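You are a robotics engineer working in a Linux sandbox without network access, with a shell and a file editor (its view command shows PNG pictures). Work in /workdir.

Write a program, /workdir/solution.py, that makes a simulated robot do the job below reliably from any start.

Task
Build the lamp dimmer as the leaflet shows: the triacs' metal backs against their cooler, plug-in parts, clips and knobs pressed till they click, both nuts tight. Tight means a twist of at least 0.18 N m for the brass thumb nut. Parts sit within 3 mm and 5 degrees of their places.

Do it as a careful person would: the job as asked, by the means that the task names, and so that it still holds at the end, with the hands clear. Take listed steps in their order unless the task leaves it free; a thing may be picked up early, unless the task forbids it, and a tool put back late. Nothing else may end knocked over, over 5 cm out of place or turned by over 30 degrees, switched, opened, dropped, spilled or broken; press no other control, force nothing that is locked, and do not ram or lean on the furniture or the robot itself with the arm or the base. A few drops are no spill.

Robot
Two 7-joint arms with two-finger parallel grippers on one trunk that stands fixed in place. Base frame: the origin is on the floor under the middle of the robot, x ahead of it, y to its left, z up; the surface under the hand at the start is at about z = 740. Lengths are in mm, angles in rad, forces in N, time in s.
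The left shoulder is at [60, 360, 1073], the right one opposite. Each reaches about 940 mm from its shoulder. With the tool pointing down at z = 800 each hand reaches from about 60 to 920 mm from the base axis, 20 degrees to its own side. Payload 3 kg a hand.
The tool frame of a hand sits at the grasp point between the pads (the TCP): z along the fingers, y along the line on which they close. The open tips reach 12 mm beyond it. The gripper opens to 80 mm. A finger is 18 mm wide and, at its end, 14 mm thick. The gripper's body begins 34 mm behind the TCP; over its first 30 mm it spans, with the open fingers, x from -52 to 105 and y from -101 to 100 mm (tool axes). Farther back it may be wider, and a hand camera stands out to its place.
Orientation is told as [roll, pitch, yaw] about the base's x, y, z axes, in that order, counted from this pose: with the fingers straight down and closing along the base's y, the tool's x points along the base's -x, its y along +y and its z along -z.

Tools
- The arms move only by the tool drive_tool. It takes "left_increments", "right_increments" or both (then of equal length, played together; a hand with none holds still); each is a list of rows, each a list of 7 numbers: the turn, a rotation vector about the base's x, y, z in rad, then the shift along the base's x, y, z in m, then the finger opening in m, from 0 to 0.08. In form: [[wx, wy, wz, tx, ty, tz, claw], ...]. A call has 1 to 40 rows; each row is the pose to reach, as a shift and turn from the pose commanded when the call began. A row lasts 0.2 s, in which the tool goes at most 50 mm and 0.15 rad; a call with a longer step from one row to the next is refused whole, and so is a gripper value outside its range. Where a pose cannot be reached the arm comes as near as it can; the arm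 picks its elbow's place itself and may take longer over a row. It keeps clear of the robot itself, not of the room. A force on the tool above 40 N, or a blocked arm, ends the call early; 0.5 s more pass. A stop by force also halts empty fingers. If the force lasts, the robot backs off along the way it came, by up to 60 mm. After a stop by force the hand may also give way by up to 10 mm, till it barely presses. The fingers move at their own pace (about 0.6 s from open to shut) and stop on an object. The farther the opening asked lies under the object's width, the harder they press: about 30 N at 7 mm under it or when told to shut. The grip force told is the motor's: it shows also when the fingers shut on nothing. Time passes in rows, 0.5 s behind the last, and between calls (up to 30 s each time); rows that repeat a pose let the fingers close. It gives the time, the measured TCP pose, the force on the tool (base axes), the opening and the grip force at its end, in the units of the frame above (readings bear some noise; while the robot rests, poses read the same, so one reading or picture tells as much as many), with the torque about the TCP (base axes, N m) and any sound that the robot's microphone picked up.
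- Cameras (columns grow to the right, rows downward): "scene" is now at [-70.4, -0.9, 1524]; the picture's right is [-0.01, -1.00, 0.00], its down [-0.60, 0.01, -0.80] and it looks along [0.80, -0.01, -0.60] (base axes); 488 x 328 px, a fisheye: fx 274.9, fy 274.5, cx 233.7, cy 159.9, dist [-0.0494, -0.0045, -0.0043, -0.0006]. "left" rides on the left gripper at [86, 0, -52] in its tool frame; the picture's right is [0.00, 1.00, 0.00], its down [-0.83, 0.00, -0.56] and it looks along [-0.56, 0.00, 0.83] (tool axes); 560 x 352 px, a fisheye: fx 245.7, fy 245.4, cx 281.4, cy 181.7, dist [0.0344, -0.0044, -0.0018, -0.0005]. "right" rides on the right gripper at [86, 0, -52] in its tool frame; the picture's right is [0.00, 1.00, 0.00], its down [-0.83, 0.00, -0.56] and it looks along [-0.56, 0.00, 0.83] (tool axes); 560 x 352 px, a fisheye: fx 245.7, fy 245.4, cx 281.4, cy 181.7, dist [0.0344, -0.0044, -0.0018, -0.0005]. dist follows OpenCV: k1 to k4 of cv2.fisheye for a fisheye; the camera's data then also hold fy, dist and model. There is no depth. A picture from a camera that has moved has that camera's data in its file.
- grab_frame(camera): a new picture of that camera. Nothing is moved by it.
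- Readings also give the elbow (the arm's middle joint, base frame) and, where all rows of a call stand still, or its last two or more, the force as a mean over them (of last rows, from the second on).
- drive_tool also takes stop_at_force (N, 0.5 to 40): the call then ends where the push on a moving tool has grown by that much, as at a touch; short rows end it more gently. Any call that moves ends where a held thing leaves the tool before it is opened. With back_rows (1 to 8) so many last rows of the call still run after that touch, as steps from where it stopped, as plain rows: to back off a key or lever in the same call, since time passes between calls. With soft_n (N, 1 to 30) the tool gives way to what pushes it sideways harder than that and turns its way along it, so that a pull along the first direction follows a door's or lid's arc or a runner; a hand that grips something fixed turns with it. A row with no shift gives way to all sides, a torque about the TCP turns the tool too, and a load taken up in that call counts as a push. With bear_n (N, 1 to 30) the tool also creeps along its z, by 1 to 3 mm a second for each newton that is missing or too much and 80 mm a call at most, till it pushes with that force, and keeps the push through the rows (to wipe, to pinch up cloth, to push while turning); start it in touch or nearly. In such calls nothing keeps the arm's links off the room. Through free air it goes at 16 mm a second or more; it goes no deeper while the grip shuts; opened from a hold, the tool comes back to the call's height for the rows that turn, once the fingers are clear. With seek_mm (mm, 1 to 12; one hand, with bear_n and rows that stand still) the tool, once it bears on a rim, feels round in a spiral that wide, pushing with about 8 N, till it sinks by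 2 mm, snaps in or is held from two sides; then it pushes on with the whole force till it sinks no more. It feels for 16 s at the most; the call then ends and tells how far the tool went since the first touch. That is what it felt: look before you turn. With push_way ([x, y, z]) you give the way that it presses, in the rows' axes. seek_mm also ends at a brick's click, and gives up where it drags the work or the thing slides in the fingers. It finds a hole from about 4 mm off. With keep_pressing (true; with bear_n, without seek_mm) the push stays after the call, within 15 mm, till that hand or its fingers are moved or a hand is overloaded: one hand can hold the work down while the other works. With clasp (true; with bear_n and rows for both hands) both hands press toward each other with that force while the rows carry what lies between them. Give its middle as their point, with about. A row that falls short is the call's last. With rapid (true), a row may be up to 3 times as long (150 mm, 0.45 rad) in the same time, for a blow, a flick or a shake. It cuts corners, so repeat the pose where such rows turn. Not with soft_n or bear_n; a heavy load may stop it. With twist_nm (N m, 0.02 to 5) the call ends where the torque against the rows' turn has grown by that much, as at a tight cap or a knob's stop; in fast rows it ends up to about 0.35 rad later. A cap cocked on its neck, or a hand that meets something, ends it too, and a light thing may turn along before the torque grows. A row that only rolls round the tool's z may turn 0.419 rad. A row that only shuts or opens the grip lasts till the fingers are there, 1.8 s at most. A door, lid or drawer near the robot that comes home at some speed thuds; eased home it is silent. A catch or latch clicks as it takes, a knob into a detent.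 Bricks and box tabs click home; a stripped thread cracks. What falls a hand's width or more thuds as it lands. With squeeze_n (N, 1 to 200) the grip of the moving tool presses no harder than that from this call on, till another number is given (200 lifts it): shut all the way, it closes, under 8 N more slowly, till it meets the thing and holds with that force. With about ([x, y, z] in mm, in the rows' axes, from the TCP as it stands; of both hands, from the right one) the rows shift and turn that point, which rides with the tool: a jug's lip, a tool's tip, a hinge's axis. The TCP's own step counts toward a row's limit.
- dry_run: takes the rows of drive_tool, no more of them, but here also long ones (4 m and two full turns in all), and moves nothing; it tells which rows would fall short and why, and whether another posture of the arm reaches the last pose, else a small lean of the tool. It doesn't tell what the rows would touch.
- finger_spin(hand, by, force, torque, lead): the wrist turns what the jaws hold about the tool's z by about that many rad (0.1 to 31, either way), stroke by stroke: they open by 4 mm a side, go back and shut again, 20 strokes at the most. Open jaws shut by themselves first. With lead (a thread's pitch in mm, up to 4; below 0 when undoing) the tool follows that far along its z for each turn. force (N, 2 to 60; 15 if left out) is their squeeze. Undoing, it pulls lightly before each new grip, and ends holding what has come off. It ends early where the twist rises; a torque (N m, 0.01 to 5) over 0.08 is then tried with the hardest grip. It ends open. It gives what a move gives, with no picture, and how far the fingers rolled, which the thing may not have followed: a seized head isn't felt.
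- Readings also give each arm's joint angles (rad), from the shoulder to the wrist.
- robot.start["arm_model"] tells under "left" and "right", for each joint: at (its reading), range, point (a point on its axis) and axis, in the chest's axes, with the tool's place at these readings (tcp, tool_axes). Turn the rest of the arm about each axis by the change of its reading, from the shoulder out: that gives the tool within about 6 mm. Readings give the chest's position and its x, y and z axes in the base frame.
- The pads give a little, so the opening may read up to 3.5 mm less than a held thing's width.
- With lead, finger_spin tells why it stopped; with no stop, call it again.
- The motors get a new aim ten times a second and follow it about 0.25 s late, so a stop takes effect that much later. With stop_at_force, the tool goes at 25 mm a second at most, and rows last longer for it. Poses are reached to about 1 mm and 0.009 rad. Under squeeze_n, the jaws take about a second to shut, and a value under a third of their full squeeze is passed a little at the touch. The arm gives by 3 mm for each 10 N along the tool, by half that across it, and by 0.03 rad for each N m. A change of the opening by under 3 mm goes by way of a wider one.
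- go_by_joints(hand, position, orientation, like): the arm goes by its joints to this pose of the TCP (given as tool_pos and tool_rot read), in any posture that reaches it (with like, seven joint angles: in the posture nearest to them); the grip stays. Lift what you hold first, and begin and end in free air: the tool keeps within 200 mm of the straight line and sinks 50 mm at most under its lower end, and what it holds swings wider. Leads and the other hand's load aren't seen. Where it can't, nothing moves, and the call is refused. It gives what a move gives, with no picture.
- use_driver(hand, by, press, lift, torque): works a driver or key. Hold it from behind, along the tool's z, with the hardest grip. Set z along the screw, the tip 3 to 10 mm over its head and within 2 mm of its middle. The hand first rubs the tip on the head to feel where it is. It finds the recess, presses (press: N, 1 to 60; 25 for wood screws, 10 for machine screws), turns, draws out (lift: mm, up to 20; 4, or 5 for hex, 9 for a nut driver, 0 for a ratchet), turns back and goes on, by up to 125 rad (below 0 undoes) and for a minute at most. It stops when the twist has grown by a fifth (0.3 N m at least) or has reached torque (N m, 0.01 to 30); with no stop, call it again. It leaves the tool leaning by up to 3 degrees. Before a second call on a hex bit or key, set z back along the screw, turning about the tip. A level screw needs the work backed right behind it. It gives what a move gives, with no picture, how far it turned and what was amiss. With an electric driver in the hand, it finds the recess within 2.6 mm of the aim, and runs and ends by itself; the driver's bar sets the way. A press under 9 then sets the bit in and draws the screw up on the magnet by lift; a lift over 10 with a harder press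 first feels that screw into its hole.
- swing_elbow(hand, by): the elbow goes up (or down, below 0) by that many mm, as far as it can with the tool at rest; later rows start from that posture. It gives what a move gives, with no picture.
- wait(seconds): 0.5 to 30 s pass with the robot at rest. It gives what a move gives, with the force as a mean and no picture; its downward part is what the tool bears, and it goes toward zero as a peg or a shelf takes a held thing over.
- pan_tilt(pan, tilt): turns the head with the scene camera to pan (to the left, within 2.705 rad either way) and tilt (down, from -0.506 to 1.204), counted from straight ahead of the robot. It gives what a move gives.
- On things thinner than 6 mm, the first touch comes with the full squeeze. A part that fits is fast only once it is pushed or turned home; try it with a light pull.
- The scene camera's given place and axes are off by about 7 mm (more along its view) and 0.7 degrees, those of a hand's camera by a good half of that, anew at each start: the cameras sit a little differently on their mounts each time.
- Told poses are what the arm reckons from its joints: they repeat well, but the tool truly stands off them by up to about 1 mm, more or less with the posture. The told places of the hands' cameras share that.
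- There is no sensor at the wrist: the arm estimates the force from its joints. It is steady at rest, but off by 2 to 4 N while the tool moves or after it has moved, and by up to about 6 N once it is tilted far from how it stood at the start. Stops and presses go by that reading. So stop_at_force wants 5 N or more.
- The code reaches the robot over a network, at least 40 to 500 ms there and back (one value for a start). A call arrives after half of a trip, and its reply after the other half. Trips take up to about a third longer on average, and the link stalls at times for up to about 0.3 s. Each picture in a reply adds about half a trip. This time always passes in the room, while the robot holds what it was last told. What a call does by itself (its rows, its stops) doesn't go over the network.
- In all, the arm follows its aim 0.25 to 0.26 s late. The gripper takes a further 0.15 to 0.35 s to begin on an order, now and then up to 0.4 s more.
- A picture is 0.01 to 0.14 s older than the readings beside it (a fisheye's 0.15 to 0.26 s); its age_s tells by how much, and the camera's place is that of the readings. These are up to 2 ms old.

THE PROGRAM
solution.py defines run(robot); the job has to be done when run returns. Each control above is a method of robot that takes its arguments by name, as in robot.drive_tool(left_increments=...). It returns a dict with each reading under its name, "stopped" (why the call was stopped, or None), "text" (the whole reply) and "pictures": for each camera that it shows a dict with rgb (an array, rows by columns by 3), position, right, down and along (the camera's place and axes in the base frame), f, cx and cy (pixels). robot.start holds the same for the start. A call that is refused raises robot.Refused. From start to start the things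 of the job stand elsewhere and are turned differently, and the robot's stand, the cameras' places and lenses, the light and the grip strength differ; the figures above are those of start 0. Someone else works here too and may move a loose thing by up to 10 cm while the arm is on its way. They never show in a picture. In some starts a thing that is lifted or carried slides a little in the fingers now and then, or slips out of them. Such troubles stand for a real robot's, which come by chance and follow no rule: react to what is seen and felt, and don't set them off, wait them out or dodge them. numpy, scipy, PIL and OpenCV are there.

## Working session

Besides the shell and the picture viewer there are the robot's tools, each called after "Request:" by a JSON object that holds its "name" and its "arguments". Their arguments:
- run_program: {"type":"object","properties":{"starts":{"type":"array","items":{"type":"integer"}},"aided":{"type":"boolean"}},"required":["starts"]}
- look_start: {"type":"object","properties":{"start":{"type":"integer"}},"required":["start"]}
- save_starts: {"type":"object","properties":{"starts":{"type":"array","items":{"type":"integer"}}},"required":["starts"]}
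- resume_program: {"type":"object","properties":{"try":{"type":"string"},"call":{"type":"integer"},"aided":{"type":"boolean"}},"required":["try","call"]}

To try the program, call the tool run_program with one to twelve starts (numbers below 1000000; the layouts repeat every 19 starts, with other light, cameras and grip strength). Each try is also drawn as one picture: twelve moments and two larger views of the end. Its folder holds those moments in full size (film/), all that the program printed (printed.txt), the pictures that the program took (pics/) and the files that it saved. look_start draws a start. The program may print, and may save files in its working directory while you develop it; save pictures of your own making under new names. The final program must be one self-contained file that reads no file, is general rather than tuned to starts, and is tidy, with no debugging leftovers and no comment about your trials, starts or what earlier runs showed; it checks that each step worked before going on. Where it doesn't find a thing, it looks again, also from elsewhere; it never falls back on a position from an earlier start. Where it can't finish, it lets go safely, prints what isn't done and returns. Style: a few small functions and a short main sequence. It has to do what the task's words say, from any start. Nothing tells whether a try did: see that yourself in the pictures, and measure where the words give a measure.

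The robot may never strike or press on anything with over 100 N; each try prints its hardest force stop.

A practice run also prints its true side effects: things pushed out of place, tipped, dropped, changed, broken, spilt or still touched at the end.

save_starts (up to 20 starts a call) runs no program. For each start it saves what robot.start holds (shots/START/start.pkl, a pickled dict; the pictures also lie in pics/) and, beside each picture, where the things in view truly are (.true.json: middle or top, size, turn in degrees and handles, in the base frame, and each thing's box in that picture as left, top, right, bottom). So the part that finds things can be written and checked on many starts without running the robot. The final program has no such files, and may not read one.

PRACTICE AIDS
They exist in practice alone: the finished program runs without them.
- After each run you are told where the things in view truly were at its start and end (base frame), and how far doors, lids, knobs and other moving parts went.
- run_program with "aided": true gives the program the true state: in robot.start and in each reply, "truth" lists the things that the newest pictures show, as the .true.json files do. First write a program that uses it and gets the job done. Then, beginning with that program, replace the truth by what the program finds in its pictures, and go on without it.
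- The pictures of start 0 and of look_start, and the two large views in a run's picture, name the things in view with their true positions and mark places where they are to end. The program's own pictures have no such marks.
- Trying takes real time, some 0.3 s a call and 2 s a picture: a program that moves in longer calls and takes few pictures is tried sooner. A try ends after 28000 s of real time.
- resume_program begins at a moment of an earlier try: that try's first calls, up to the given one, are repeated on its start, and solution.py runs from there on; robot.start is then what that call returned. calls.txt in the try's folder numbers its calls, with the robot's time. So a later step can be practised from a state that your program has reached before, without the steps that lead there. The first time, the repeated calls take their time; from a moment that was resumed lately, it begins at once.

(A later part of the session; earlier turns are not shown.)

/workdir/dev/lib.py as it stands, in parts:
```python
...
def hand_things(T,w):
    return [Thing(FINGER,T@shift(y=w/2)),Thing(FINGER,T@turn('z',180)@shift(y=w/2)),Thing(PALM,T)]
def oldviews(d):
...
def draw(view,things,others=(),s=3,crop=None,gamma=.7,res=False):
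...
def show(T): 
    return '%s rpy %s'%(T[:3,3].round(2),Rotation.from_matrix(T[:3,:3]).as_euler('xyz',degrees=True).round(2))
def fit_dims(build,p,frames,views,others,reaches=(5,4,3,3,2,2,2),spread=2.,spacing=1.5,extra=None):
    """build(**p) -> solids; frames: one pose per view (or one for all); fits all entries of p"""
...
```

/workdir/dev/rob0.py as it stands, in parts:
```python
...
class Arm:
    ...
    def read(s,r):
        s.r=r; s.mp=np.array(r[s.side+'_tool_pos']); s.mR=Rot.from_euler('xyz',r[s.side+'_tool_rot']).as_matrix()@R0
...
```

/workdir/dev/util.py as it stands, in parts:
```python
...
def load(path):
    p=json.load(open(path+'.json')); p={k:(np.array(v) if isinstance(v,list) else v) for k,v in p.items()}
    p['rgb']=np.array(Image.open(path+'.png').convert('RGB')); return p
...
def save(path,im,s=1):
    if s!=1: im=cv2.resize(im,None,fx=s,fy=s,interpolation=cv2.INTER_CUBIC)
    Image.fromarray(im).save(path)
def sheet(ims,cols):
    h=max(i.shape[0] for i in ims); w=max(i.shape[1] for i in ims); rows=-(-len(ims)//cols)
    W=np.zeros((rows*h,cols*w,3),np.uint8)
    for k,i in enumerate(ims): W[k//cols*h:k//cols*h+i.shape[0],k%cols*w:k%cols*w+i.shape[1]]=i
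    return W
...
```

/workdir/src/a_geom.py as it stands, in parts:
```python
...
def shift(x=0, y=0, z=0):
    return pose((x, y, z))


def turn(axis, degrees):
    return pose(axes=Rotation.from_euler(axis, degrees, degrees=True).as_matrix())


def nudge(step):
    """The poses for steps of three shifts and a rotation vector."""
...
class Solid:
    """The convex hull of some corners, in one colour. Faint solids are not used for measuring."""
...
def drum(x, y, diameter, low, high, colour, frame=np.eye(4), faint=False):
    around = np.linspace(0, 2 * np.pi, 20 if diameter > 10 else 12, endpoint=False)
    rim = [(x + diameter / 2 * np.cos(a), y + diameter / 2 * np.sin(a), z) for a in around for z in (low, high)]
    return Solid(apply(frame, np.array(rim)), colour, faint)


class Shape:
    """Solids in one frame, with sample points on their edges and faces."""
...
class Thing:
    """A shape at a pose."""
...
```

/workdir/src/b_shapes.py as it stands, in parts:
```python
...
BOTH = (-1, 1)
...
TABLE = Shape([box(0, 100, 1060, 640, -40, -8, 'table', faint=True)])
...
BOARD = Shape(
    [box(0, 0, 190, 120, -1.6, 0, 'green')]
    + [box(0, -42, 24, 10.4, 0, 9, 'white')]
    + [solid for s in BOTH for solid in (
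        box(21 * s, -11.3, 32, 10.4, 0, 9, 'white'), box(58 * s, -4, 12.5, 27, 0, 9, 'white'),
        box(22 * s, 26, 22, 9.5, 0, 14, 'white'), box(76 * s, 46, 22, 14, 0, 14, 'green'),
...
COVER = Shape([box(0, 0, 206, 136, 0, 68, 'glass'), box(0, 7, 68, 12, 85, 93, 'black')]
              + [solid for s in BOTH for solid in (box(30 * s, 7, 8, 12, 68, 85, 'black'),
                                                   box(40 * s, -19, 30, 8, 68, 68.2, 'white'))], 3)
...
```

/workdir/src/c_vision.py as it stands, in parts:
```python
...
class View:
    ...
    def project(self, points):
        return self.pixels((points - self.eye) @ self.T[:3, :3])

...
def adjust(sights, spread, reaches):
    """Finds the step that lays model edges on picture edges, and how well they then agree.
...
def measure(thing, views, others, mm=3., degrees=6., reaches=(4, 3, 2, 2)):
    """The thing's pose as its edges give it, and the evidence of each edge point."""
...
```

View /workdir/tmp/a.png

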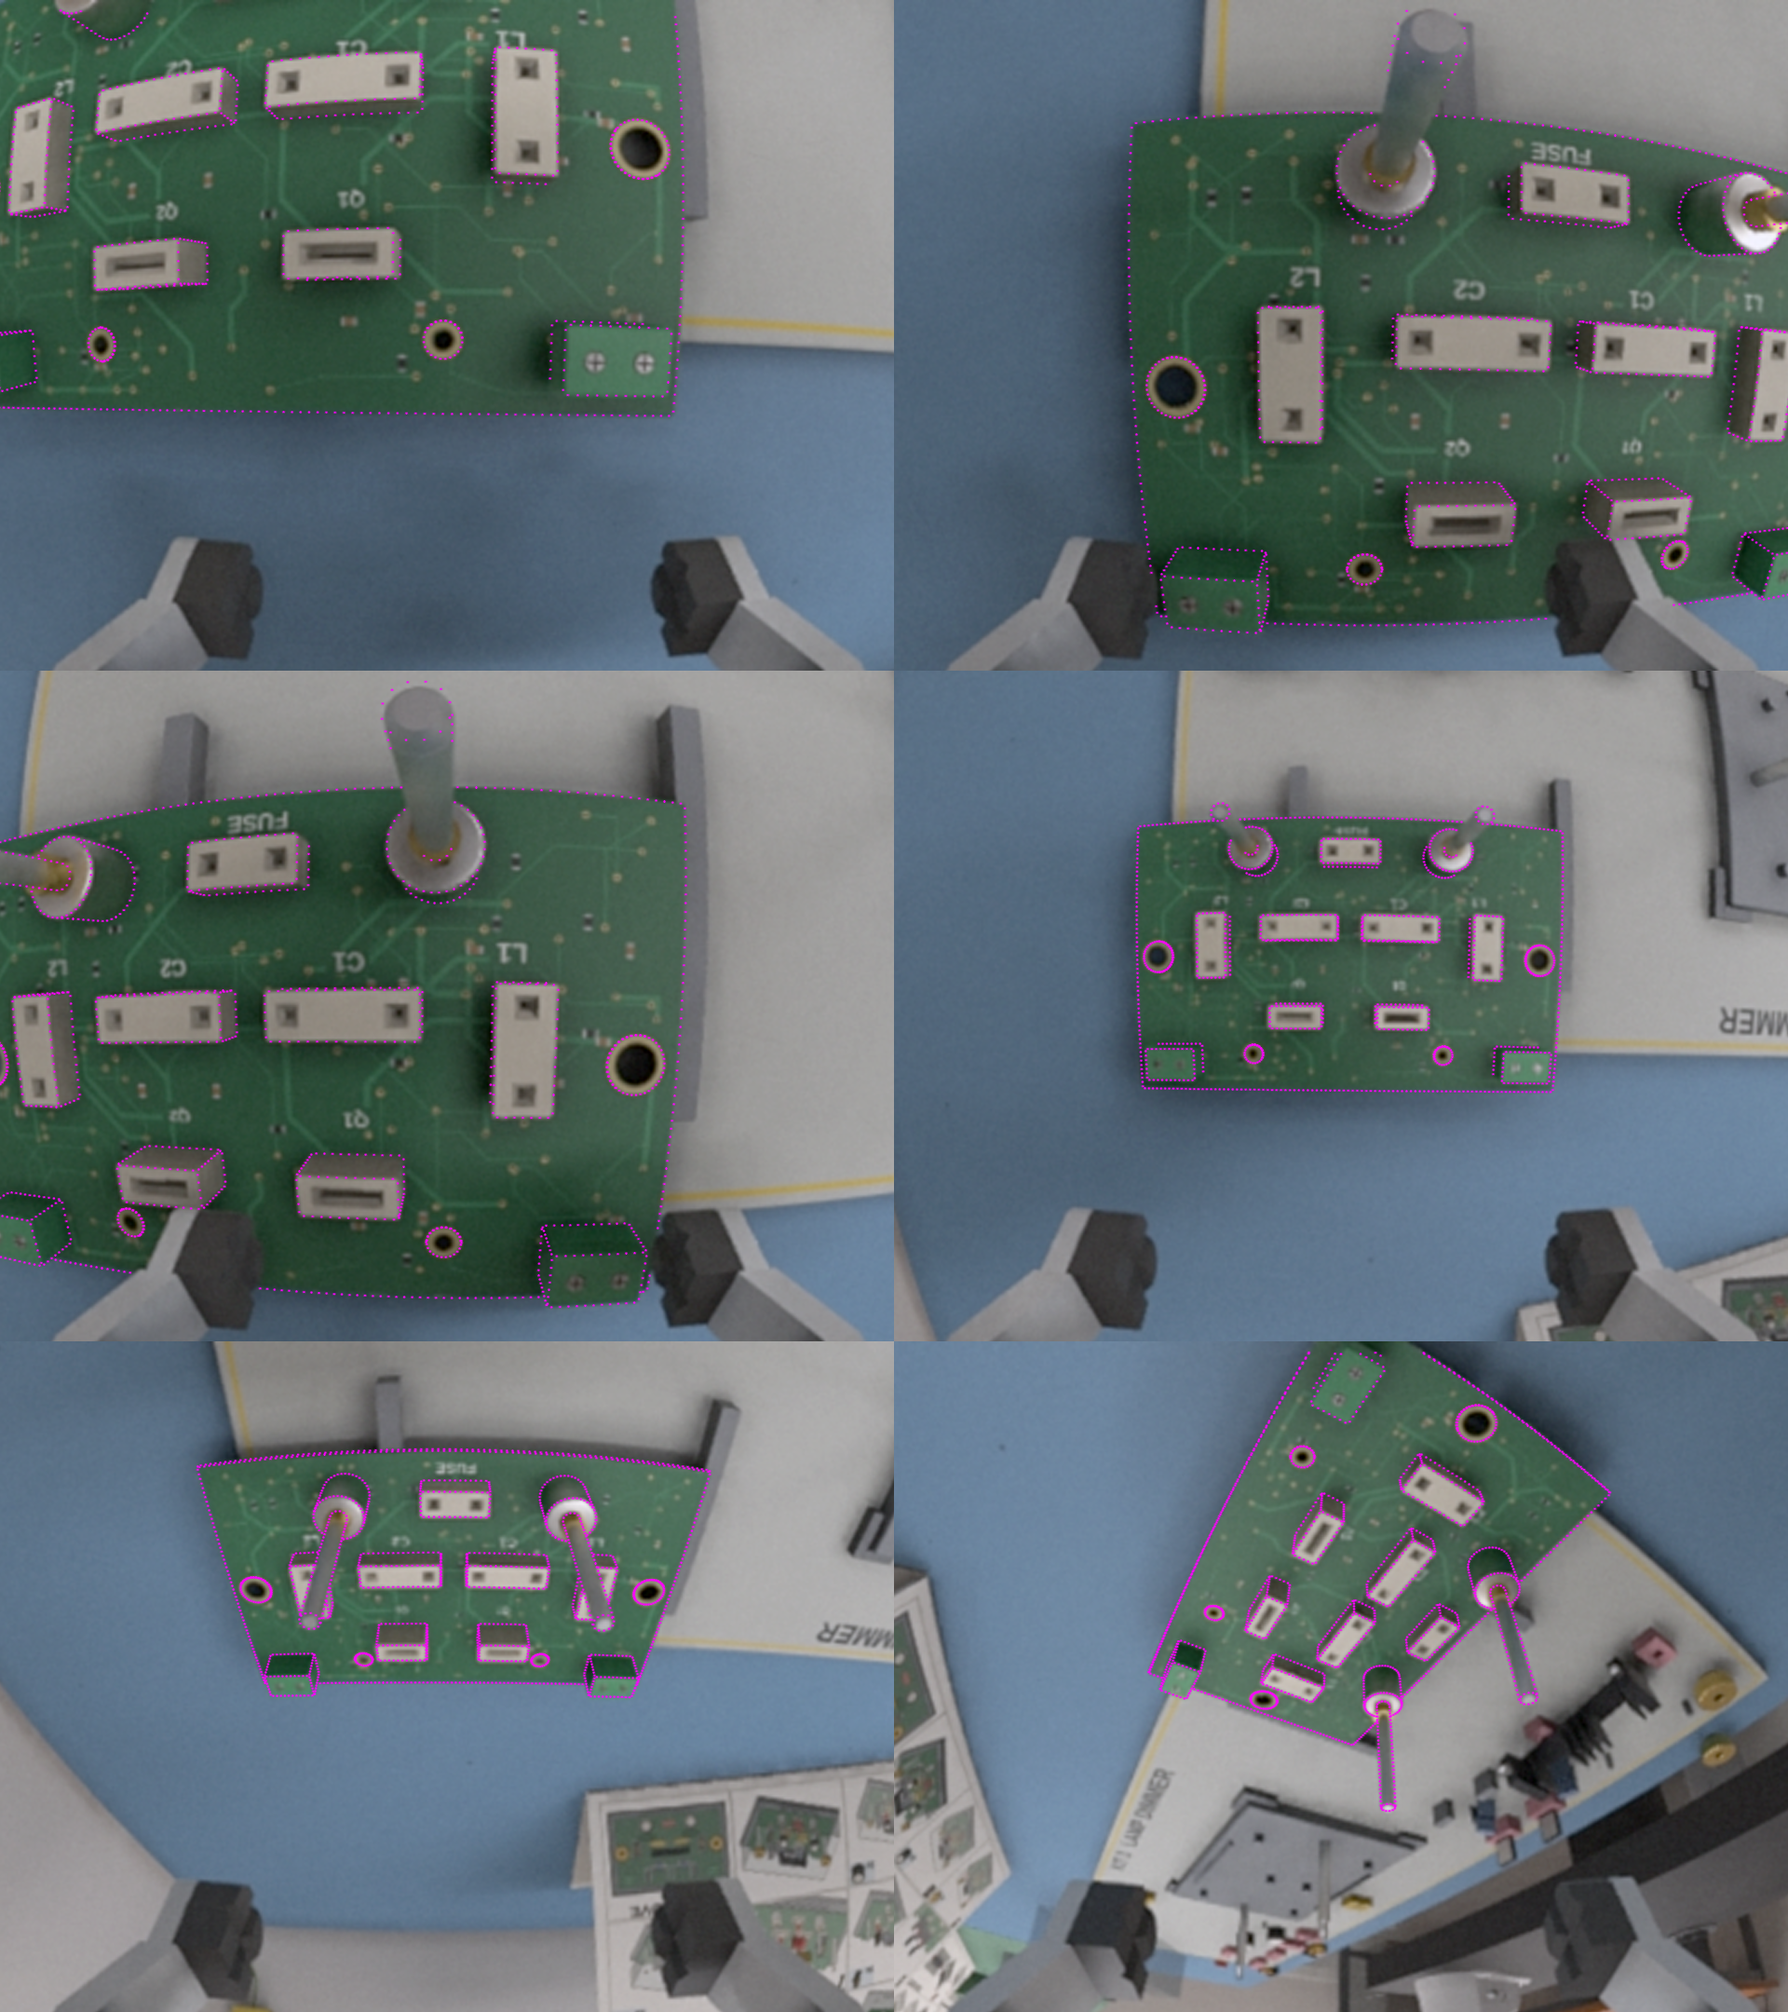

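```bash
cd /workdir && cat > tmp/t3.py <<'E'
exec(open('/workdir/dev/lib.py').read())
def fb(x,y,w,t,z0,z1,c,c2):
    return [Solid([(x+X*s,Y,z) for s in BOTH for Y in (y,y+t) for X,z in ((w/2,z0),(w/2,z1-c),(w/2-c2,z1))],'pad'),
    Solid([(x+X*s,Y,z) for s in BOTH for Y in (y+t,y+14) for X,z in ((w/2,z0),(w/2,z1-c),(w/2-c2,z1))],'hand',faint=True)]+FINGER.solids[2:]
for run,c in (('runs/007_start11',(555,15)),('runs/008_start14',(605,65))):
    V=oldviews(run); K=shift(*c,748)@turn('z',-90); env=[Thing(TABLE,K),Thing(MAT,K),Thing(BASE,K)]
    for cam in ('left','right'):
        vs=[v for v in V if v.name=='base' and v.cam==cam]
        print(run,cam,[round(v.w,1) for v in vs]); print(np.array([(inv(v.tool)@v.told)[:3,3] for v in vs]).std(0))
        fr=[v.hands[0].T for v in vs]+[v.hands[1].T for v in vs]
        for v in vs: v.hands=v.hands[2:]
        for side in (0,1):
            p=fit_dims(fb,dict(x=0,y=0,w=18,t=8.5,z0=-6,z1=12,c=3,c2=3),fr[7*side:7*side+7],vs,env,reaches=(3,3,2,2,2),spacing=.7,spread=.5)
V=oldviews('runs/008_start14'); vs=[v for v in V[19:]]
for v in vs: print(v.name,v.w)
vs=V[19:25]; fr=[v.hands[0].T for v in vs]+[v.hands[1].T for v in vs]; hs=[v.hands for v in vs]
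for v in vs: v.hands=[]
p=fit_dims(fb,dict(x=0,y=0,w=18,t=8.5,z0=-6,z1=12,c=3,c2=3),fr,vs+vs,[],reaches=(5,3,3,2,2,2),spacing=.7,spread=.5)
save('tmp/a.png',sheet([draw(v,h,[],s=4,crop=(220,20,340,140)) for v,h in zip(vs,hs)]+[draw(v,hand_things(v.tool,v.w),[],s=4,crop=(a,220,a+120,340)) for v,a in ((V[0],130),(V[3],200),(V[4],220))],3))
E
python3 tmp/t3.py
```

```text
runs/007_start11 left [80.0, 60.0, 40.0, 20.0, 0.0, 80.0, 80.0]
[0.39 0.32 0.25]
{'x': 2.41, 'y': -0.78, 'w': 17.7, 't': 8.84, 'z0': -5.53, 'z1': 11.48, 'c': 3.19, 'c2': 3.15} ev 0.49 n 1111
{'x': -0.74, 'y': -0.08, 'w': 17.9, 't': 8.69, 'z0': -4.73, 'z1': 12.39, 'c': 2.71, 'c2': 3.05} ev 0.47 n 1157
runs/007_start11 right [80.0, 60.0, 40.0, 20.0, 0.0, 80.0, 80.0]
[0.28 0.18 0.18]
{'x': -0.12, 'y': 0.57, 'w': 17.49, 't': 9.33, 'z0': -4.91, 'z1': 12.5, 'c': 2.67, 'c2': 3.25} ev 0.50 n 1055
{'x': -0.68, 'y': -0.46, 'w': 17.54, 't': 9.04, 'z0': -5.5, 'z1': 11.87, 'c': 3.02, 'c2': 3.23} ev 0.54 n 1097
runs/008_start14 left [80.0, 60.1, 39.9, 19.9, 0.0, 79.6, 79.6]
[0.54 0.27 0.17]
{'x': 3.24, 'y': -0.67, 'w': 17.64, 't': 8.54, 'z0': -5.55, 'z1': 11.24, 'c': 3.3, 'c2': 3.18} ev 0.45 n 1155
{'x': -0.95, 'y': -0.41, 'w': 18.55, 't': 8.59, 'z0': -4.3, 'z1': 12.08, 'c': 2.82, 'c2': 2.73} ev 0.41 n 1131
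runs/008_start14 right [80.0, 60.1, 39.9, 19.9, 0.0, 79.8, 79.8]
[0.27 0.36 0.1 ]
{'x': -0.5, 'y': 0.43, 'w': 18.47, 't': 8.71, 'z0': -5.84, 'z1': 13.53, 'c': 2.29, 'c2': 2.76} ev 0.40 n 1168
{'x': -0.78, 'y': -0.35, 'w': 18.1, 't': 8.72, 'z0': -5.8, 'z1': 12.86, 'c': 2.59, 'c2': 2.95} ev 0.37 n 1240
clip 5.2
clip 5.2
clip 5.2
clip 5.2
clip 5.2
clip 5.2
cooler 23.9
cooler 23.9
cooler 23.9
cooler 23.9
cooler 23.9
cooler 23.9
{'x': 0.04, 'y': -0.02, 'w': 17.63, 't': 9.29, 'z0': -5.2, 'z1': 11.92, 'c': 2.96, 'c2': 3.18} ev 0.24 n 1294
```

View /workdir/tmp/a.png

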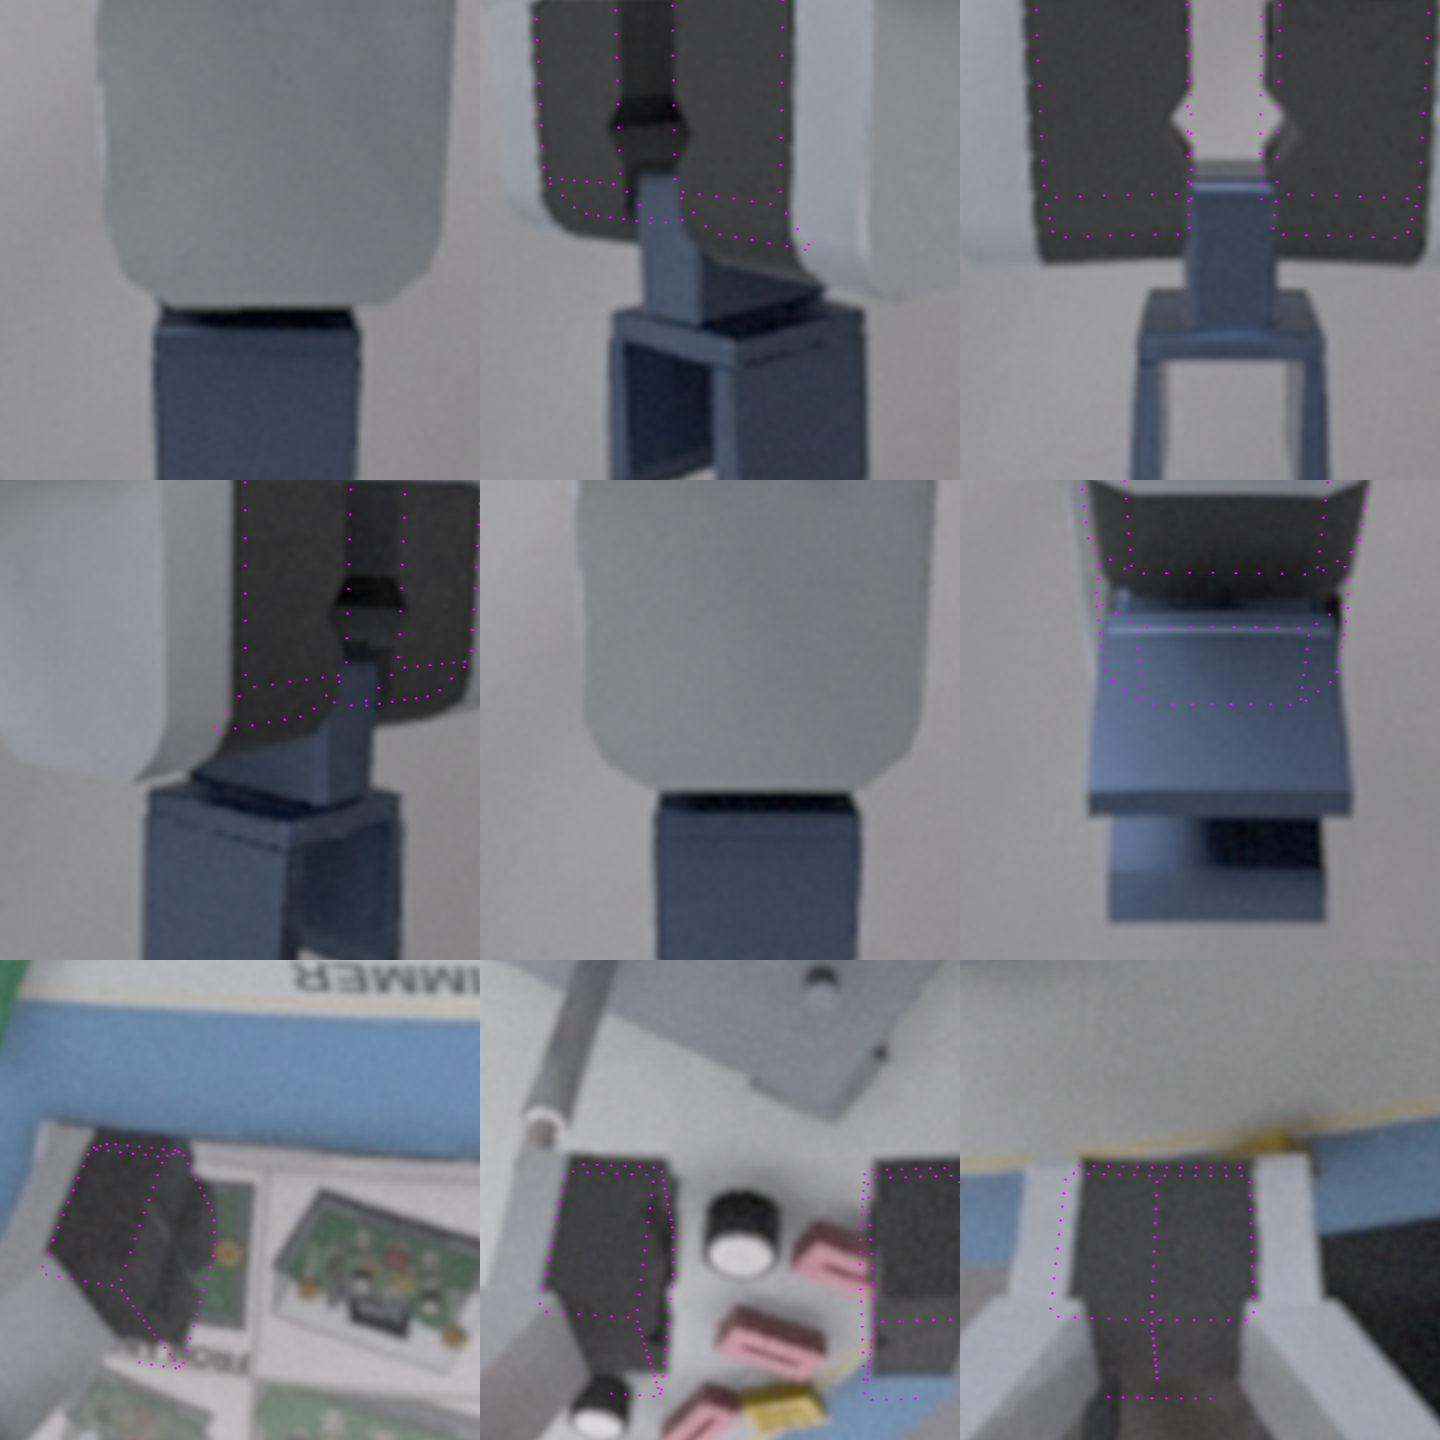

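```bash
cd /workdir && cat > tmp/t4.py <<'E'
exec(open('/workdir/dev/lib.py').read())
def fb(w,t,z0,z1,c,c2,y=0):
    return [Solid([(X*s,Y,z) for s in BOTH for Y in (y,t) for X,z in ((w/2,z0),(w/2,z1-c),(w/2-c2,z1))],'pad'),
    Solid([(X*s,Y,z) for s in BOTH for Y in (t,14) for X,z in ((w/2,z0),(w/2,z1-c),(w/2-c2,z1))],'hand',faint=True)]+FINGER.solids[2:]
def bb(a,b,z,A,B,Z,L,ry,rz,rl,X,Y,d,sz,s1,s2,pd,pz,pZ,ma,mb,th):
    return ([box(0,0,a,b,0,z,'grey'),box(0,0,ma,mb,-8,0,'mat')]+[box(0,ry*s,rl,2,z,rz,'grey',faint=True) for s in BOTH]
    +[box((A/2-th/2)*s,(B-L)/2*t,th,L,0,Z,'grey') for s in BOTH for t in BOTH]+[box((A-L)/2*s,(B/2-th/2)*t,L,th,0,Z,'grey') for s in BOTH for t in BOTH]
    +[drum(x,y,d,z,sz,'grey') for x,y in ((-X,-Y),(X,-Y),(-X,Y),(X,Y),(0,s1),(0,s2))]
    +[drum(85*s,0,pd,z,pz,'metal') for s in BOTH]+[drum(85*s,0,6,pz,pZ,'metal') for s in BOTH])
pf=dict(w=17.8,t=8.8,z0=-5.3,z1=12.2,c=3,c2=3,y=0)
pb=dict(a=211,b=141,z=11,A=225,B=155,Z=6.5,L=25.6,ry=61,rz=16,rl=100,X=70,Y=48,d=7.6,sz=19,s1=-27,s2=8,pd=8.6,pz=76,pZ=88,ma=759,mb=299,th=6)
sets=[]
for run,c in (('runs/007_start11',(555,15)),('runs/008_start14',(605,65))):
    V=oldviews(run); vs=[v for v in V if v.name=='base']
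    M={cam:inv(v.tool)@v.T for v in vs for cam in [v.cam]}
    sets.append([vs,shift(*c,748)@turn('z',-90),M,[np.eye(4)]*len(vs)])
for it in range(5):
    F=Shape(fb(**pf),.7); Kit=Shape(bb(**pb),3)
    for S in sets:
        vs,K,M,_=S
        def parts(step):
            Mn={cam:M[cam]@nudge(step[6+6*i:12+6*i]) for i,cam in enumerate(('left','right'))}
            return K@nudge(step[:6]),Mn,nudge(step[18:].reshape(-1,6))
        def sights(step):
            Kn,Mn,E=parts(step); out=[]
            for v,e in zip(vs,E):
                tool=v.tool@e; h=hand_things(tool,v.w); h[0].shape=h[1].shape=F; cam=tool@Mn[v.cam]; kit=Thing(Kit,Kn)
                out+=[(v,cam,kit,h+[Thing(TABLE,Kn)]),(v,cam,h[0],h[1:]+[kit,Thing(TABLE,Kn)]),(v,cam,h[1],[h[0],h[2],kit,Thing(TABLE,Kn)])]
            return out
        t=time.time()
        st,e=adjust(sights,np.r_[3,3,3,1e-5,1e-5,.01,([5]*3+[.01]*3)*2,([.15]*3+[.0006]*3)*len(vs)],(4,3,2,2))
        S[1:]=parts(st); print(show(S[1]),[show(m) for m in S[2].values()],e.mean().round(3),round(time.time()-t,1),st[18:].reshape(-1,6).std(0)*[1,1,1,1e3,1e3,1e3])
        for v,e in zip(vs,S[3]):
            v.T=v.tool@e@S[2][v.cam]; v.hands=hand_things(v.tool@e,v.w)
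    vs=sets[0][0]+sets[1][0]; fr=[sets[0][1]]*14+[sets[1][1]]*14
    pb=fit_dims(bb,pb,fr,vs,[Thing(TABLE,shift(600,40,748)@turn('z',-90))],reaches=(2,),spacing=4)
    fr=[v.hands[0].T for v in vs]+[v.hands[1].T for v in vs]
    for v in vs: v.hands=v.hands[2:]
    pf=fit_dims(fb,pf,fr,vs+vs,[Thing(TABLE,shift(600,40,748)@turn('z',-90))],reaches=(2,2),spacing=.7,spread=.5)
pickle.dump([(S[1],S[2]) for S in sets],open('tmp/cal78.pkl','wb'))
F=Shape(fb(**pf),.7); ims=[]
for v in (vs[0],vs[3],vs[7],vs[9],vs[14],vs[18],vs[22],vs[25]):
    h=hand_things(v.T@inv((sets[0] if v in sets[0][0] else sets[1])[2][v.cam]),v.w); h[0].shape=h[1].shape=F
    c=v.project(h[0].T[:3,3]); ims.append(draw(v,h[:2],[],s=5,crop=(int(c[0])-40,225,int(c[0])+45,310)))
save('tmp/a.png',sheet(ims,4))
E
python3 tmp/t4.py
```

```text
[555.45  15.36 747.64] rpy [ -0.     0.   -89.99] ['[ 90.59   1.68 -55.79] rpy [-34.12   0.2   89.83]', '[ 82.3   -1.32 -55.21] rpy [-34.     0.11  90.08]'] 0.628 1.6 [0.1  0.12 0.05 0.4  0.27 0.12]
[605.08  65.31 747.63] rpy [ -0.     0.   -89.95] ['[ 85.6   -2.36 -58.68] rpy [-34.21   0.41  89.97]', '[ 85.91   3.52 -45.31] rpy [-34.17  -0.04  89.92]'] 0.579 2.2 [0.06 0.09 0.04 0.32 0.23 0.15]
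{'a': 210.67, 'b': 140.91, 'z': 11.76, 'A': 225.08, 'B': 155.04, 'Z': 6.88, 'L': 25.58, 'ry': 61.0, 'rz': 16.0, 'rl': 100.0, 'X': 69.91, 'Y': 47.95, 'd': 7.61, 'sz': 19.89, 's1': -26.98, 's2': 8.01, 'pd': 8.63, 'pz': 76.31, 'pZ': 87.78, 'ma': 758.84, 'mb': 298.47, 'th': 5.54} ev 0.70 n 22533
{'w': 17.61, 't': 9.06, 'z0': -5.19, 'z1': 12.1, 'c': 3.04, 'c2': 3.1, 'y': -0.01} ev 0.53 n 9036
[555.42  15.36 747.7 ] rpy [  0.     0.   -90.05] ['[ 90.79   1.75 -55.79] rpy [-34.16   0.2   89.88]', '[ 82.35  -1.26 -55.32] rpy [-34.     0.11  90.12]'] 0.653 1.4 [0.11 0.14 0.05 0.46 0.32 0.14]
[605.02  65.33 747.68] rpy [ -0.     0.   -90.01] ['[ 85.64  -2.25 -58.78] rpy [-34.2    0.4   90.02]', '[ 86.16   3.61 -45.19] rpy [-34.21  -0.03  89.97]'] 0.606 1.2 [0.07 0.11 0.05 0.37 0.23 0.16]
{'a': 210.66, 'b': 140.91, 'z': 11.8, 'A': 225.06, 'B': 155.03, 'Z': 6.91, 'L': 25.56, 'ry': 61.0, 'rz': 16.0, 'rl': 100.0, 'X': 69.91, 'Y': 47.95, 'd': 7.66, 'sz': 19.94, 's1': -26.98, 's2': 8.02, 'pd': 8.66, 'pz': 76.54, 'pZ': 87.74, 'ma': 758.81, 'mb': 298.44, 'th': 5.71} ev 0.71 n 22869
{'w': 17.57, 't': 9.13, 'z0': -5.2, 'z1': 12.13, 'c': 3.02, 'c2': 3.11, 'y': 0.02} ev 0.54 n 9234
[555.4   15.36 747.76] rpy [  0.     0.   -90.05] ['[ 90.89   1.77 -55.81] rpy [-34.18   0.2   89.88]', '[ 82.43  -1.25 -55.35] rpy [-34.01   0.11  90.12]'] 0.655 1.4 [0.12 0.14 0.05 0.46 0.32 0.16]
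[605.    65.34 747.74] rpy [ -0.     0.   -90.01] ['[ 85.73  -2.25 -58.82] rpy [-34.21   0.4   90.03]', '[ 86.25   3.62 -45.21] rpy [-34.22  -0.03  89.97]'] 0.608 1.3 [0.07 0.12 0.05 0.38 0.23 0.16]
{'a': 210.68, 'b': 140.93, 'z': 11.78, 'A': 225.06, 'B': 155.03, 'Z': 6.92, 'L': 25.57, 'ry': 61.0, 'rz': 16.0, 'rl': 100.0, 'X': 69.92, 'Y': 47.95, 'd': 7.67, 'sz': 19.91, 's1': -26.97, 's2': 8.02, 'pd': 8.67, 'pz': 76.6, 'pZ': 87.71, 'ma': 758.83, 'mb': 298.44, 'th': 5.51} ev 0.71 n 22773
{'w': 17.59, 't': 9.17, 'z0': -5.2, 'z1': 12.14, 'c': 3.02, 'c2': 3.1, 'y': 0.05} ev 0.54 n 9232
[555.39  15.35 747.82] rpy [  0.     0.   -90.05] ['[ 90.96   1.76 -55.83] rpy [-34.19   0.2   89.88]', '[ 82.51  -1.27 -55.37] rpy [-34.02   0.12  90.11]'] 0.654 3.0 [0.11 0.14 0.05 0.46 0.32 0.15]
[604.99  65.34 747.79] rpy [ -0.     0.   -90.02] ['[ 85.81  -2.24 -58.84] rpy [-34.23   0.4   90.03]', '[ 86.32   3.64 -45.22] rpy [-34.23  -0.03  89.98]'] 0.609 1.6 [0.07 0.12 0.05 0.38 0.22 0.16]
{'a': 210.72, 'b': 140.95, 'z': 11.73, 'A': 225.1, 'B': 155.07, 'Z': 6.86, 'L': 25.58, 'ry': 61.0, 'rz': 16.0, 'rl': 100.0, 'X': 69.93, 'Y': 47.96, 'd': 7.68, 'sz': 19.86, 's1': -26.97, 's2': 8.03, 'pd': 8.67, 'pz': 76.65, 'pZ': 87.69, 'ma': 758.84, 'mb': 298.45, 'th': 5.73} ev 0.71 n 22866
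{'w': 17.6, 't': 9.2, 'z0': -5.2, 'z1': 12.14, 'c': 3.02, 'c2': 3.1, 'y': 0.07} ev 0.54 n 9229
[555.39  15.37 747.87] rpy [  0.     0.   -90.05] ['[ 91.05   1.76 -55.84] rpy [-34.21   0.2   89.88]', '[ 82.57  -1.26 -55.39] rpy [-34.03   0.12  90.12]'] 0.656 1.3 [0.11 0.14 0.05 0.46 0.32 0.16]
[604.98  65.36 747.83] rpy [ -0.     0.   -90.02] ['[ 85.86  -2.24 -58.85] rpy [-34.23   0.4   90.03]', '[ 86.38   3.65 -45.24] rpy [-34.24  -0.03  89.98]'] 0.611 1.2 [0.08 0.12 0.04 0.39 0.23 0.15]
{'a': 210.75, 'b': 140.98, 'z': 11.7, 'A': 225.11, 'B': 155.09, 'Z': 6.85, 'L': 25.59, 'ry': 61.0, 'rz': 16.0, 'rl': 100.0, 'X': 69.95, 'Y': 47.98, 'd': 7.69, 'sz': 19.81, 's1': -26.98, 's2': 8.03, 'pd': 8.67, 'pz': 76.67, 'pZ': 87.64, 'ma': 758.84, 'mb': 298.46, 'th': 5.53} ev 0.71 n 22775
{'w': 17.61, 't': 9.22, 'z0': -5.2, 'z1': 12.14, 'c': 3.02, 'c2': 3.09, 'y': 0.09} ev 0.54 n 9229
```

View /workdir/tmp/a.png

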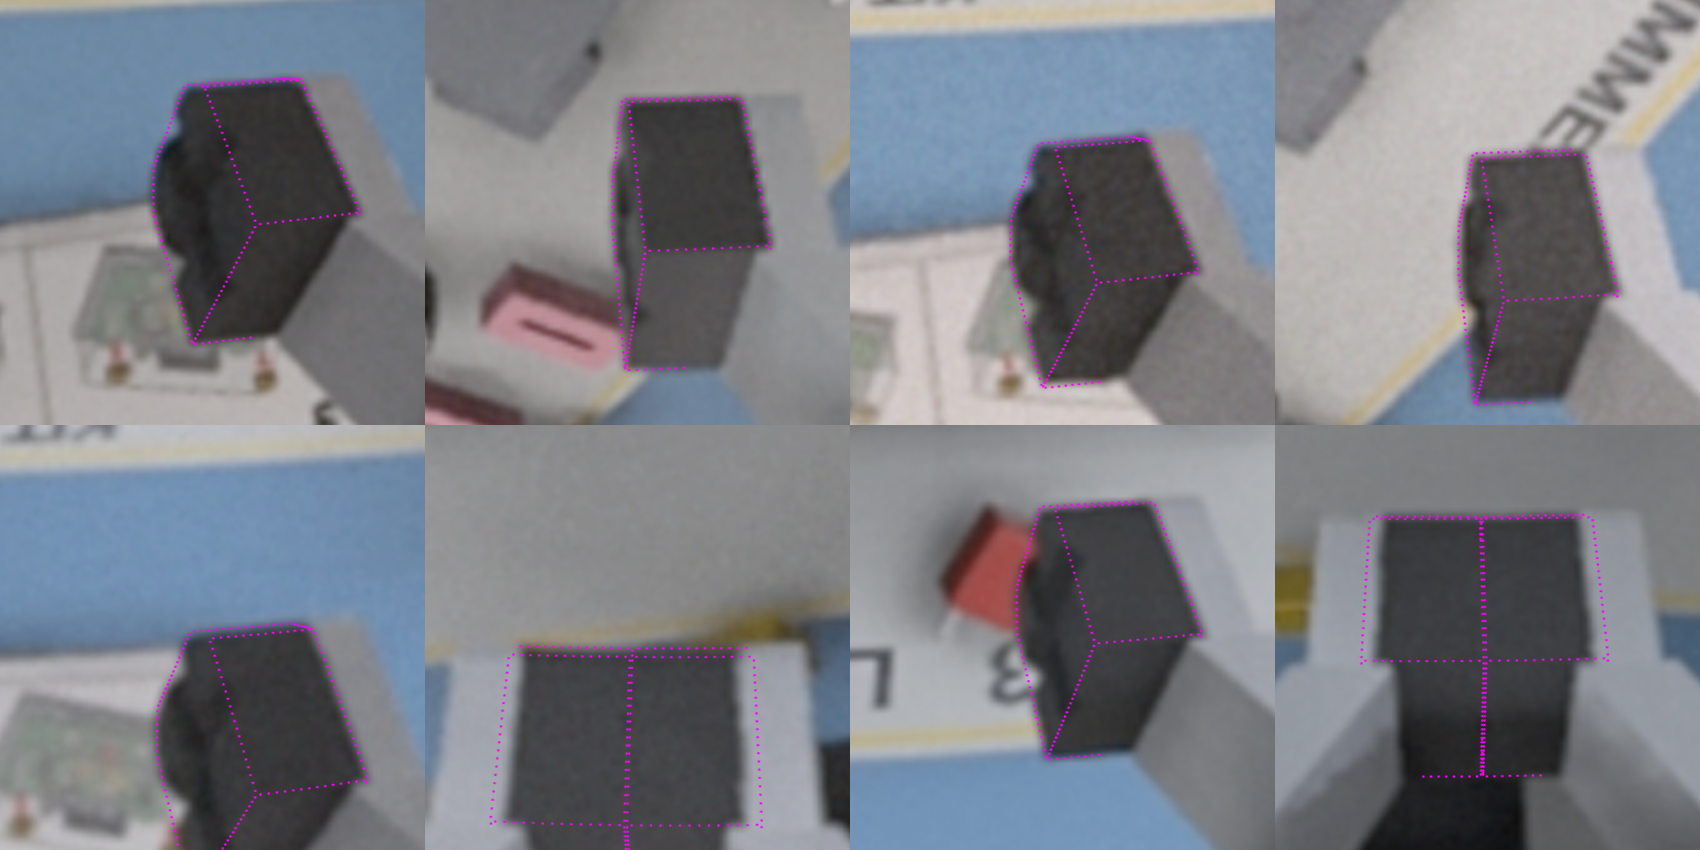

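```bash
cd /workdir
python3 - <<'E'
import pickle,numpy as np
np.set_printoptions(precision=3,suppress=True,linewidth=150)
s=pickle.load(open('/workdir/shots/0/start.pkl','rb'))
print(s.keys())
for side in ('left','right'):
    m=s['arm_model'][side]
    for k,v in m.items(): print(side,k,np.array(v).tolist())
print({k:(v if k!='rgb' else v.shape) for k,v in s['pictures']['left'].items()})
print({k:v for k,v in s.items() if k not in('pictures','arm_model','text','truth')})
E
cat > tmp/t5.py <<'E'
exec(open('/workdir/dev/lib.py').read())
V=oldviews('runs/007_start11'); (K,M),_=pickle.load(open('tmp/cal78.pkl','rb'))
for v in V: v.T=v.tool@M[v.cam]
env=[Thing(TABLE,K),Thing(Shape([box(0,0,760,300,-8,0,'mat')]),K)]
vs=V[:27]
B=Thing(BOARD,shift(660,-282.3,759.6)@turn('z',-90.6))
def holder(xs,y,a,b,h,col):
    fit_dims(lambda x,y,a,b,h:[box(X+x,y,a,b,0,h,col) for X in xs],dict(x=0,y=y,a=a,b=b,h=h),K,vs,env+[B],reaches=(4,3,3,2,2))
holder((160,205),-115,26,15,13,'pink'); holder((347,),-51,14,20,9,'pink'); holder((-160,-210),-112,16,34,9,'pink'); holder((-270,-330),-115,38,16,9,'pink'); holder((-300,),-57,30,16,9,'pink')
holder((160,205),-55,14,8,15,'grey'); holder((190,),70,8,100,10,'grey'); holder((330,),70,8,100,10,'grey')
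for xs,y in (((265,325),-115),((-160,),-52)):
    fit_dims(lambda x,y,d,h:[drum(X+x,y,d,0,h,'grey') for X in xs],dict(x=0,y=y,d=5,h=10),K,vs,env,reaches=(3,3,2,2),spacing=.7)
vs=V[27:32]+V[18:25]
C=Thing(COVER,shift(647,374,747)@turn('z',-54)@turn('x',0))
best=max((measure(Thing(COVER,C.T@turn('x',a)@turn('y',b)),vs,env,5,5,(10,7,5,3,2,2)) for a in (-3,0,3) for b in(-3,0,3)),key=lambda r:r[1].sum()); C.T=best[0]; print(show(C.T),best[1].mean())
def cb(a,b,h,hy,ha,hb,h0,h1,leg,lx,ly,la,lb):
    return ([box(0, 0, a, b, 0, h, 'glass'), box(0, hy, ha, hb, h0, h1, 'black')]
              + [solid for s in BOTH for solid in (box((ha-leg)/2 * s, hy, leg, hb, h, h0, 'black'),
                                                   box(lx * s, ly, la, lb, h, h+.2, 'white'))])
p=dict(a=206,b=136,h=68,hy=7,ha=68,hb=12,h0=85,h1=93,leg=8,lx=40,ly=-19,la=30,lb=8)
for k in range(3):
    p=fit_dims(cb,p,C.T,vs,env,reaches=(4,3,2,2),spacing=2); C.shape=Shape(cb(**p),2); C.T,e=measure(C,vs,env); print(show(C.T),e.mean())
save('tmp/a.png',sheet([draw(v,[C],env,s=2.4,crop=(100,0,480,290)) for v in vs[:6]],2))
E
python3 tmp/t5.py
```

```text
dict_keys(['stopped', 'text', 'time', 'left_tool_pos', 'left_tool_rot', 'left_ft_force', 'left_wrist_torque', 'left_width', 'left_grip_force', 'left_joint angles', 'left_elbow', 'right_tool_pos', 'right_tool_rot', 'right_ft_force', 'right_wrist_torque', 'right_width', 'right_grip_force', 'right_joint angles', 'right_elbow', 'chest position', 'chest axes', 'head pan, tilt', 'pictures', 'arm_model'])
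left at [0.14207, 0.19775, 0.10315, 1.82509, -0.02251, 1.1198, 0.25255]
left range [[-2.86234, 2.86234], [-1.72788, 1.72788], [-2.86234, 2.86234], [0.10472, 3.03687], [-2.86234, 2.86234], [-0.57596, 3.12414], [-3.64774, 2.07694]]
left point [[60.0, 360.0, 0.0], [60.0, 360.0, 0.0], [121.4, 351.2, 309.8], [199.9, 331.4, 293.7], [569.8, 237.7, 200.6], [569.8, 237.7, 200.6], [655.0, 215.7, 93.6]]
left axis [[0.0, 0.0, -1.0], [0.1416, 0.9899, 0.0], [-0.1944, 0.0278, -0.9805], [0.2407, 0.9704, -0.0202], [-0.8714, 0.2252, 0.4358], [0.2503, 0.9682, 0.0001], [-0.0001, 0.0, 1.0]]
left slides [False, False, False, False, False, False, False]
left tcp [655.0, 215.7, -6.4]
left tool_axes [[-1.0, 0.0004, -0.0001], [0.0004, 1.0, 0.0], [0.0001, 0.0, -1.0]]
right at [0.03927, -0.10489, 0.05707, 2.21796, 0.00663, 1.02817, 0.0918]
right range [[-2.86234, 2.86234], [-1.72788, 1.72788], [-2.86234, 2.86234], [0.10472, 3.03687], [-2.86234, 2.86234], [-0.57596, 3.12414], [-3.64774, 2.07694]]
right point [[60.0, -360.0, 0.0], [60.0, -360.0, 0.0], [26.9, -361.3, 314.3], [108.6, -353.4, 322.9], [478.4, -318.6, 195.3], [478.4, -318.6, 195.3], [566.1, -310.5, 88.3]]
right axis [[0.0, 0.0, 1.0], [-0.0392, 0.9992, 0.0], [-0.1046, -0.0041, 0.9945], [-0.0958, 0.9954, -0.006], [0.8528, 0.0789, -0.5162], [-0.0923, 0.9957, -0.0002], [0.0003, -0.0002, -1.0]]
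right slides [False, False, False, False, False, False, False]
right tcp [566.1, -310.5, -11.7]
right tool_axes [[-1.0, -0.0007, -0.0003], [-0.0007, 1.0, -0.0002], [0.0003, -0.0002, -1.0]]
{'position': array([ 569. ,  215.4, 1116.8]), 'right': array([-0.,  1., -0.]), 'down': array([0.827, 0.   , 0.562]), 'along': array([ 0.562, -0.   , -0.827]), 'f': 245.7, 'cx': 281.4, 'cy': 181.7, 'fy': 245.4, 'dist': array([ 0.034, -0.004, -0.002, -0.001]), 'model': 'fisheye', 'age_s': 0.196, 'rgb': (352, 560, 3)}
{'stopped': None, 'time': 0.0, 'left_tool_pos': [655.0, 215.7, 1066.4], 'left_tool_rot': [0.0, 0.0, 0.0], 'left_ft_force': [0.0, 0.0, 0.0], 'left_wrist_torque': [0.0, 0.0, 0.0], 'left_width': 80.0, 'left_grip_force': 0.0, 'left_joint angles': [0.141, 0.197, 0.103, 1.826, -0.023, 1.121, 0.253], 'left_elbow': [200.0, 331.0, 1366.9], 'right_tool_pos': [566.0, -310.5, 1061.5], 'right_tool_rot': [0.0, 0.0, 0.0], 'right_ft_force': [0.0, 0.0, 0.0], 'right_wrist_torque': [0.0, 0.0, 0.0], 'right_width': 80.0, 'right_grip_force': 0.0, 'right_joint angles': [0.038, -0.105, 0.058, 2.218, 0.007, 1.028, 0.093], 'right_elbow': [109.1, -353.1, 1396.0], 'chest position': [0.1, -0.2, 1073.0], 'chest axes': [[1.0, 0.0, 0.0], [0.0, 1.0, 0.0], [0.0, 0.0, 1.0]], 'head pan, tilt': [-0.009, 0.644]}
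{'x': -0.24, 'y': -114.9, 'a': 25.89, 'b': 15.24, 'h': 13.53} ev 0.63 n 3857
{'x': -0.33, 'y': -51.44, 'a': 13.59, 'b': 21.92, 'h': 9.63} ev 0.33 n 1094
{'x': -0.23, 'y': -111.92, 'a': 15.92, 'b': 33.32, 'h': 10.54} ev 0.67 n 4111
{'x': -0.19, 'y': -114.88, 'a': 38.11, 'b': 15.28, 'h': 10.84} ev 0.62 n 2748
{'x': -0.41, 'y': -58.17, 'a': 30.72, 'b': 15.78, 'h': 10.52} ev 0.73 n 1473
{'x': -0.19, 'y': -54.87, 'a': 15.45, 'b': 7.29, 'h': 15.59} ev 0.71 n 2284
{'x': 1.67, 'y': 69.61, 'a': 8.42, 'b': 99.3, 'h': 9.5} ev 0.44 n 4435
{'x': -2.03, 'y': 70.4, 'a': 8.33, 'b': 99.8, 'h': 9.8} ev 0.31 n 1170
{'x': -0.15, 'y': -114.71, 'd': 4.85, 'h': 8.73} ev 0.57 n 1248
{'x': -0.07, 'y': -52.01, 'd': 4.47, 'h': 6.28} ev 0.71 n 884
[647.12 372.55 743.99] rpy [ -1.21  -1.28 -54.49] 0.4583665088509571
{'a': 204.87, 'b': 134.18, 'h': 69.61, 'hy': 6.82, 'ha': 66.78, 'hb': 11.49, 'h0': 84.53, 'h1': 94.25, 'leg': 7.37, 'lx': 40.0, 'ly': -20.74, 'la': 30.42, 'lb': 8.41} ev 0.61 n 4477
[647.   372.7  743.98] rpy [ -1.27  -1.07 -54.52] 0.5855631576692277
{'a': 204.86, 'b': 134.16, 'h': 69.62, 'hy': 6.73, 'ha': 66.72, 'hb': 11.49, 'h0': 84.58, 'h1': 94.26, 'leg': 7.35, 'lx': 40.01, 'ly': -20.8, 'la': 30.43, 'lb': 8.41} ev 0.62 n 4422
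[646.98 372.66 743.93] rpy [ -1.35  -1.09 -54.52] 0.5860320465929295
{'a': 204.86, 'b': 134.23, 'h': 69.61, 'hy': 6.65, 'ha': 66.7, 'hb': 11.49, 'h0': 84.63, 'h1': 94.32, 'leg': 7.35, 'lx': 40.01, 'ly': -20.86, 'la': 30.41, 'lb': 8.4} ev 0.62 n 4432
[646.91 372.64 743.89] rpy [ -1.45  -1.06 -54.52] 0.5873623209396205
```

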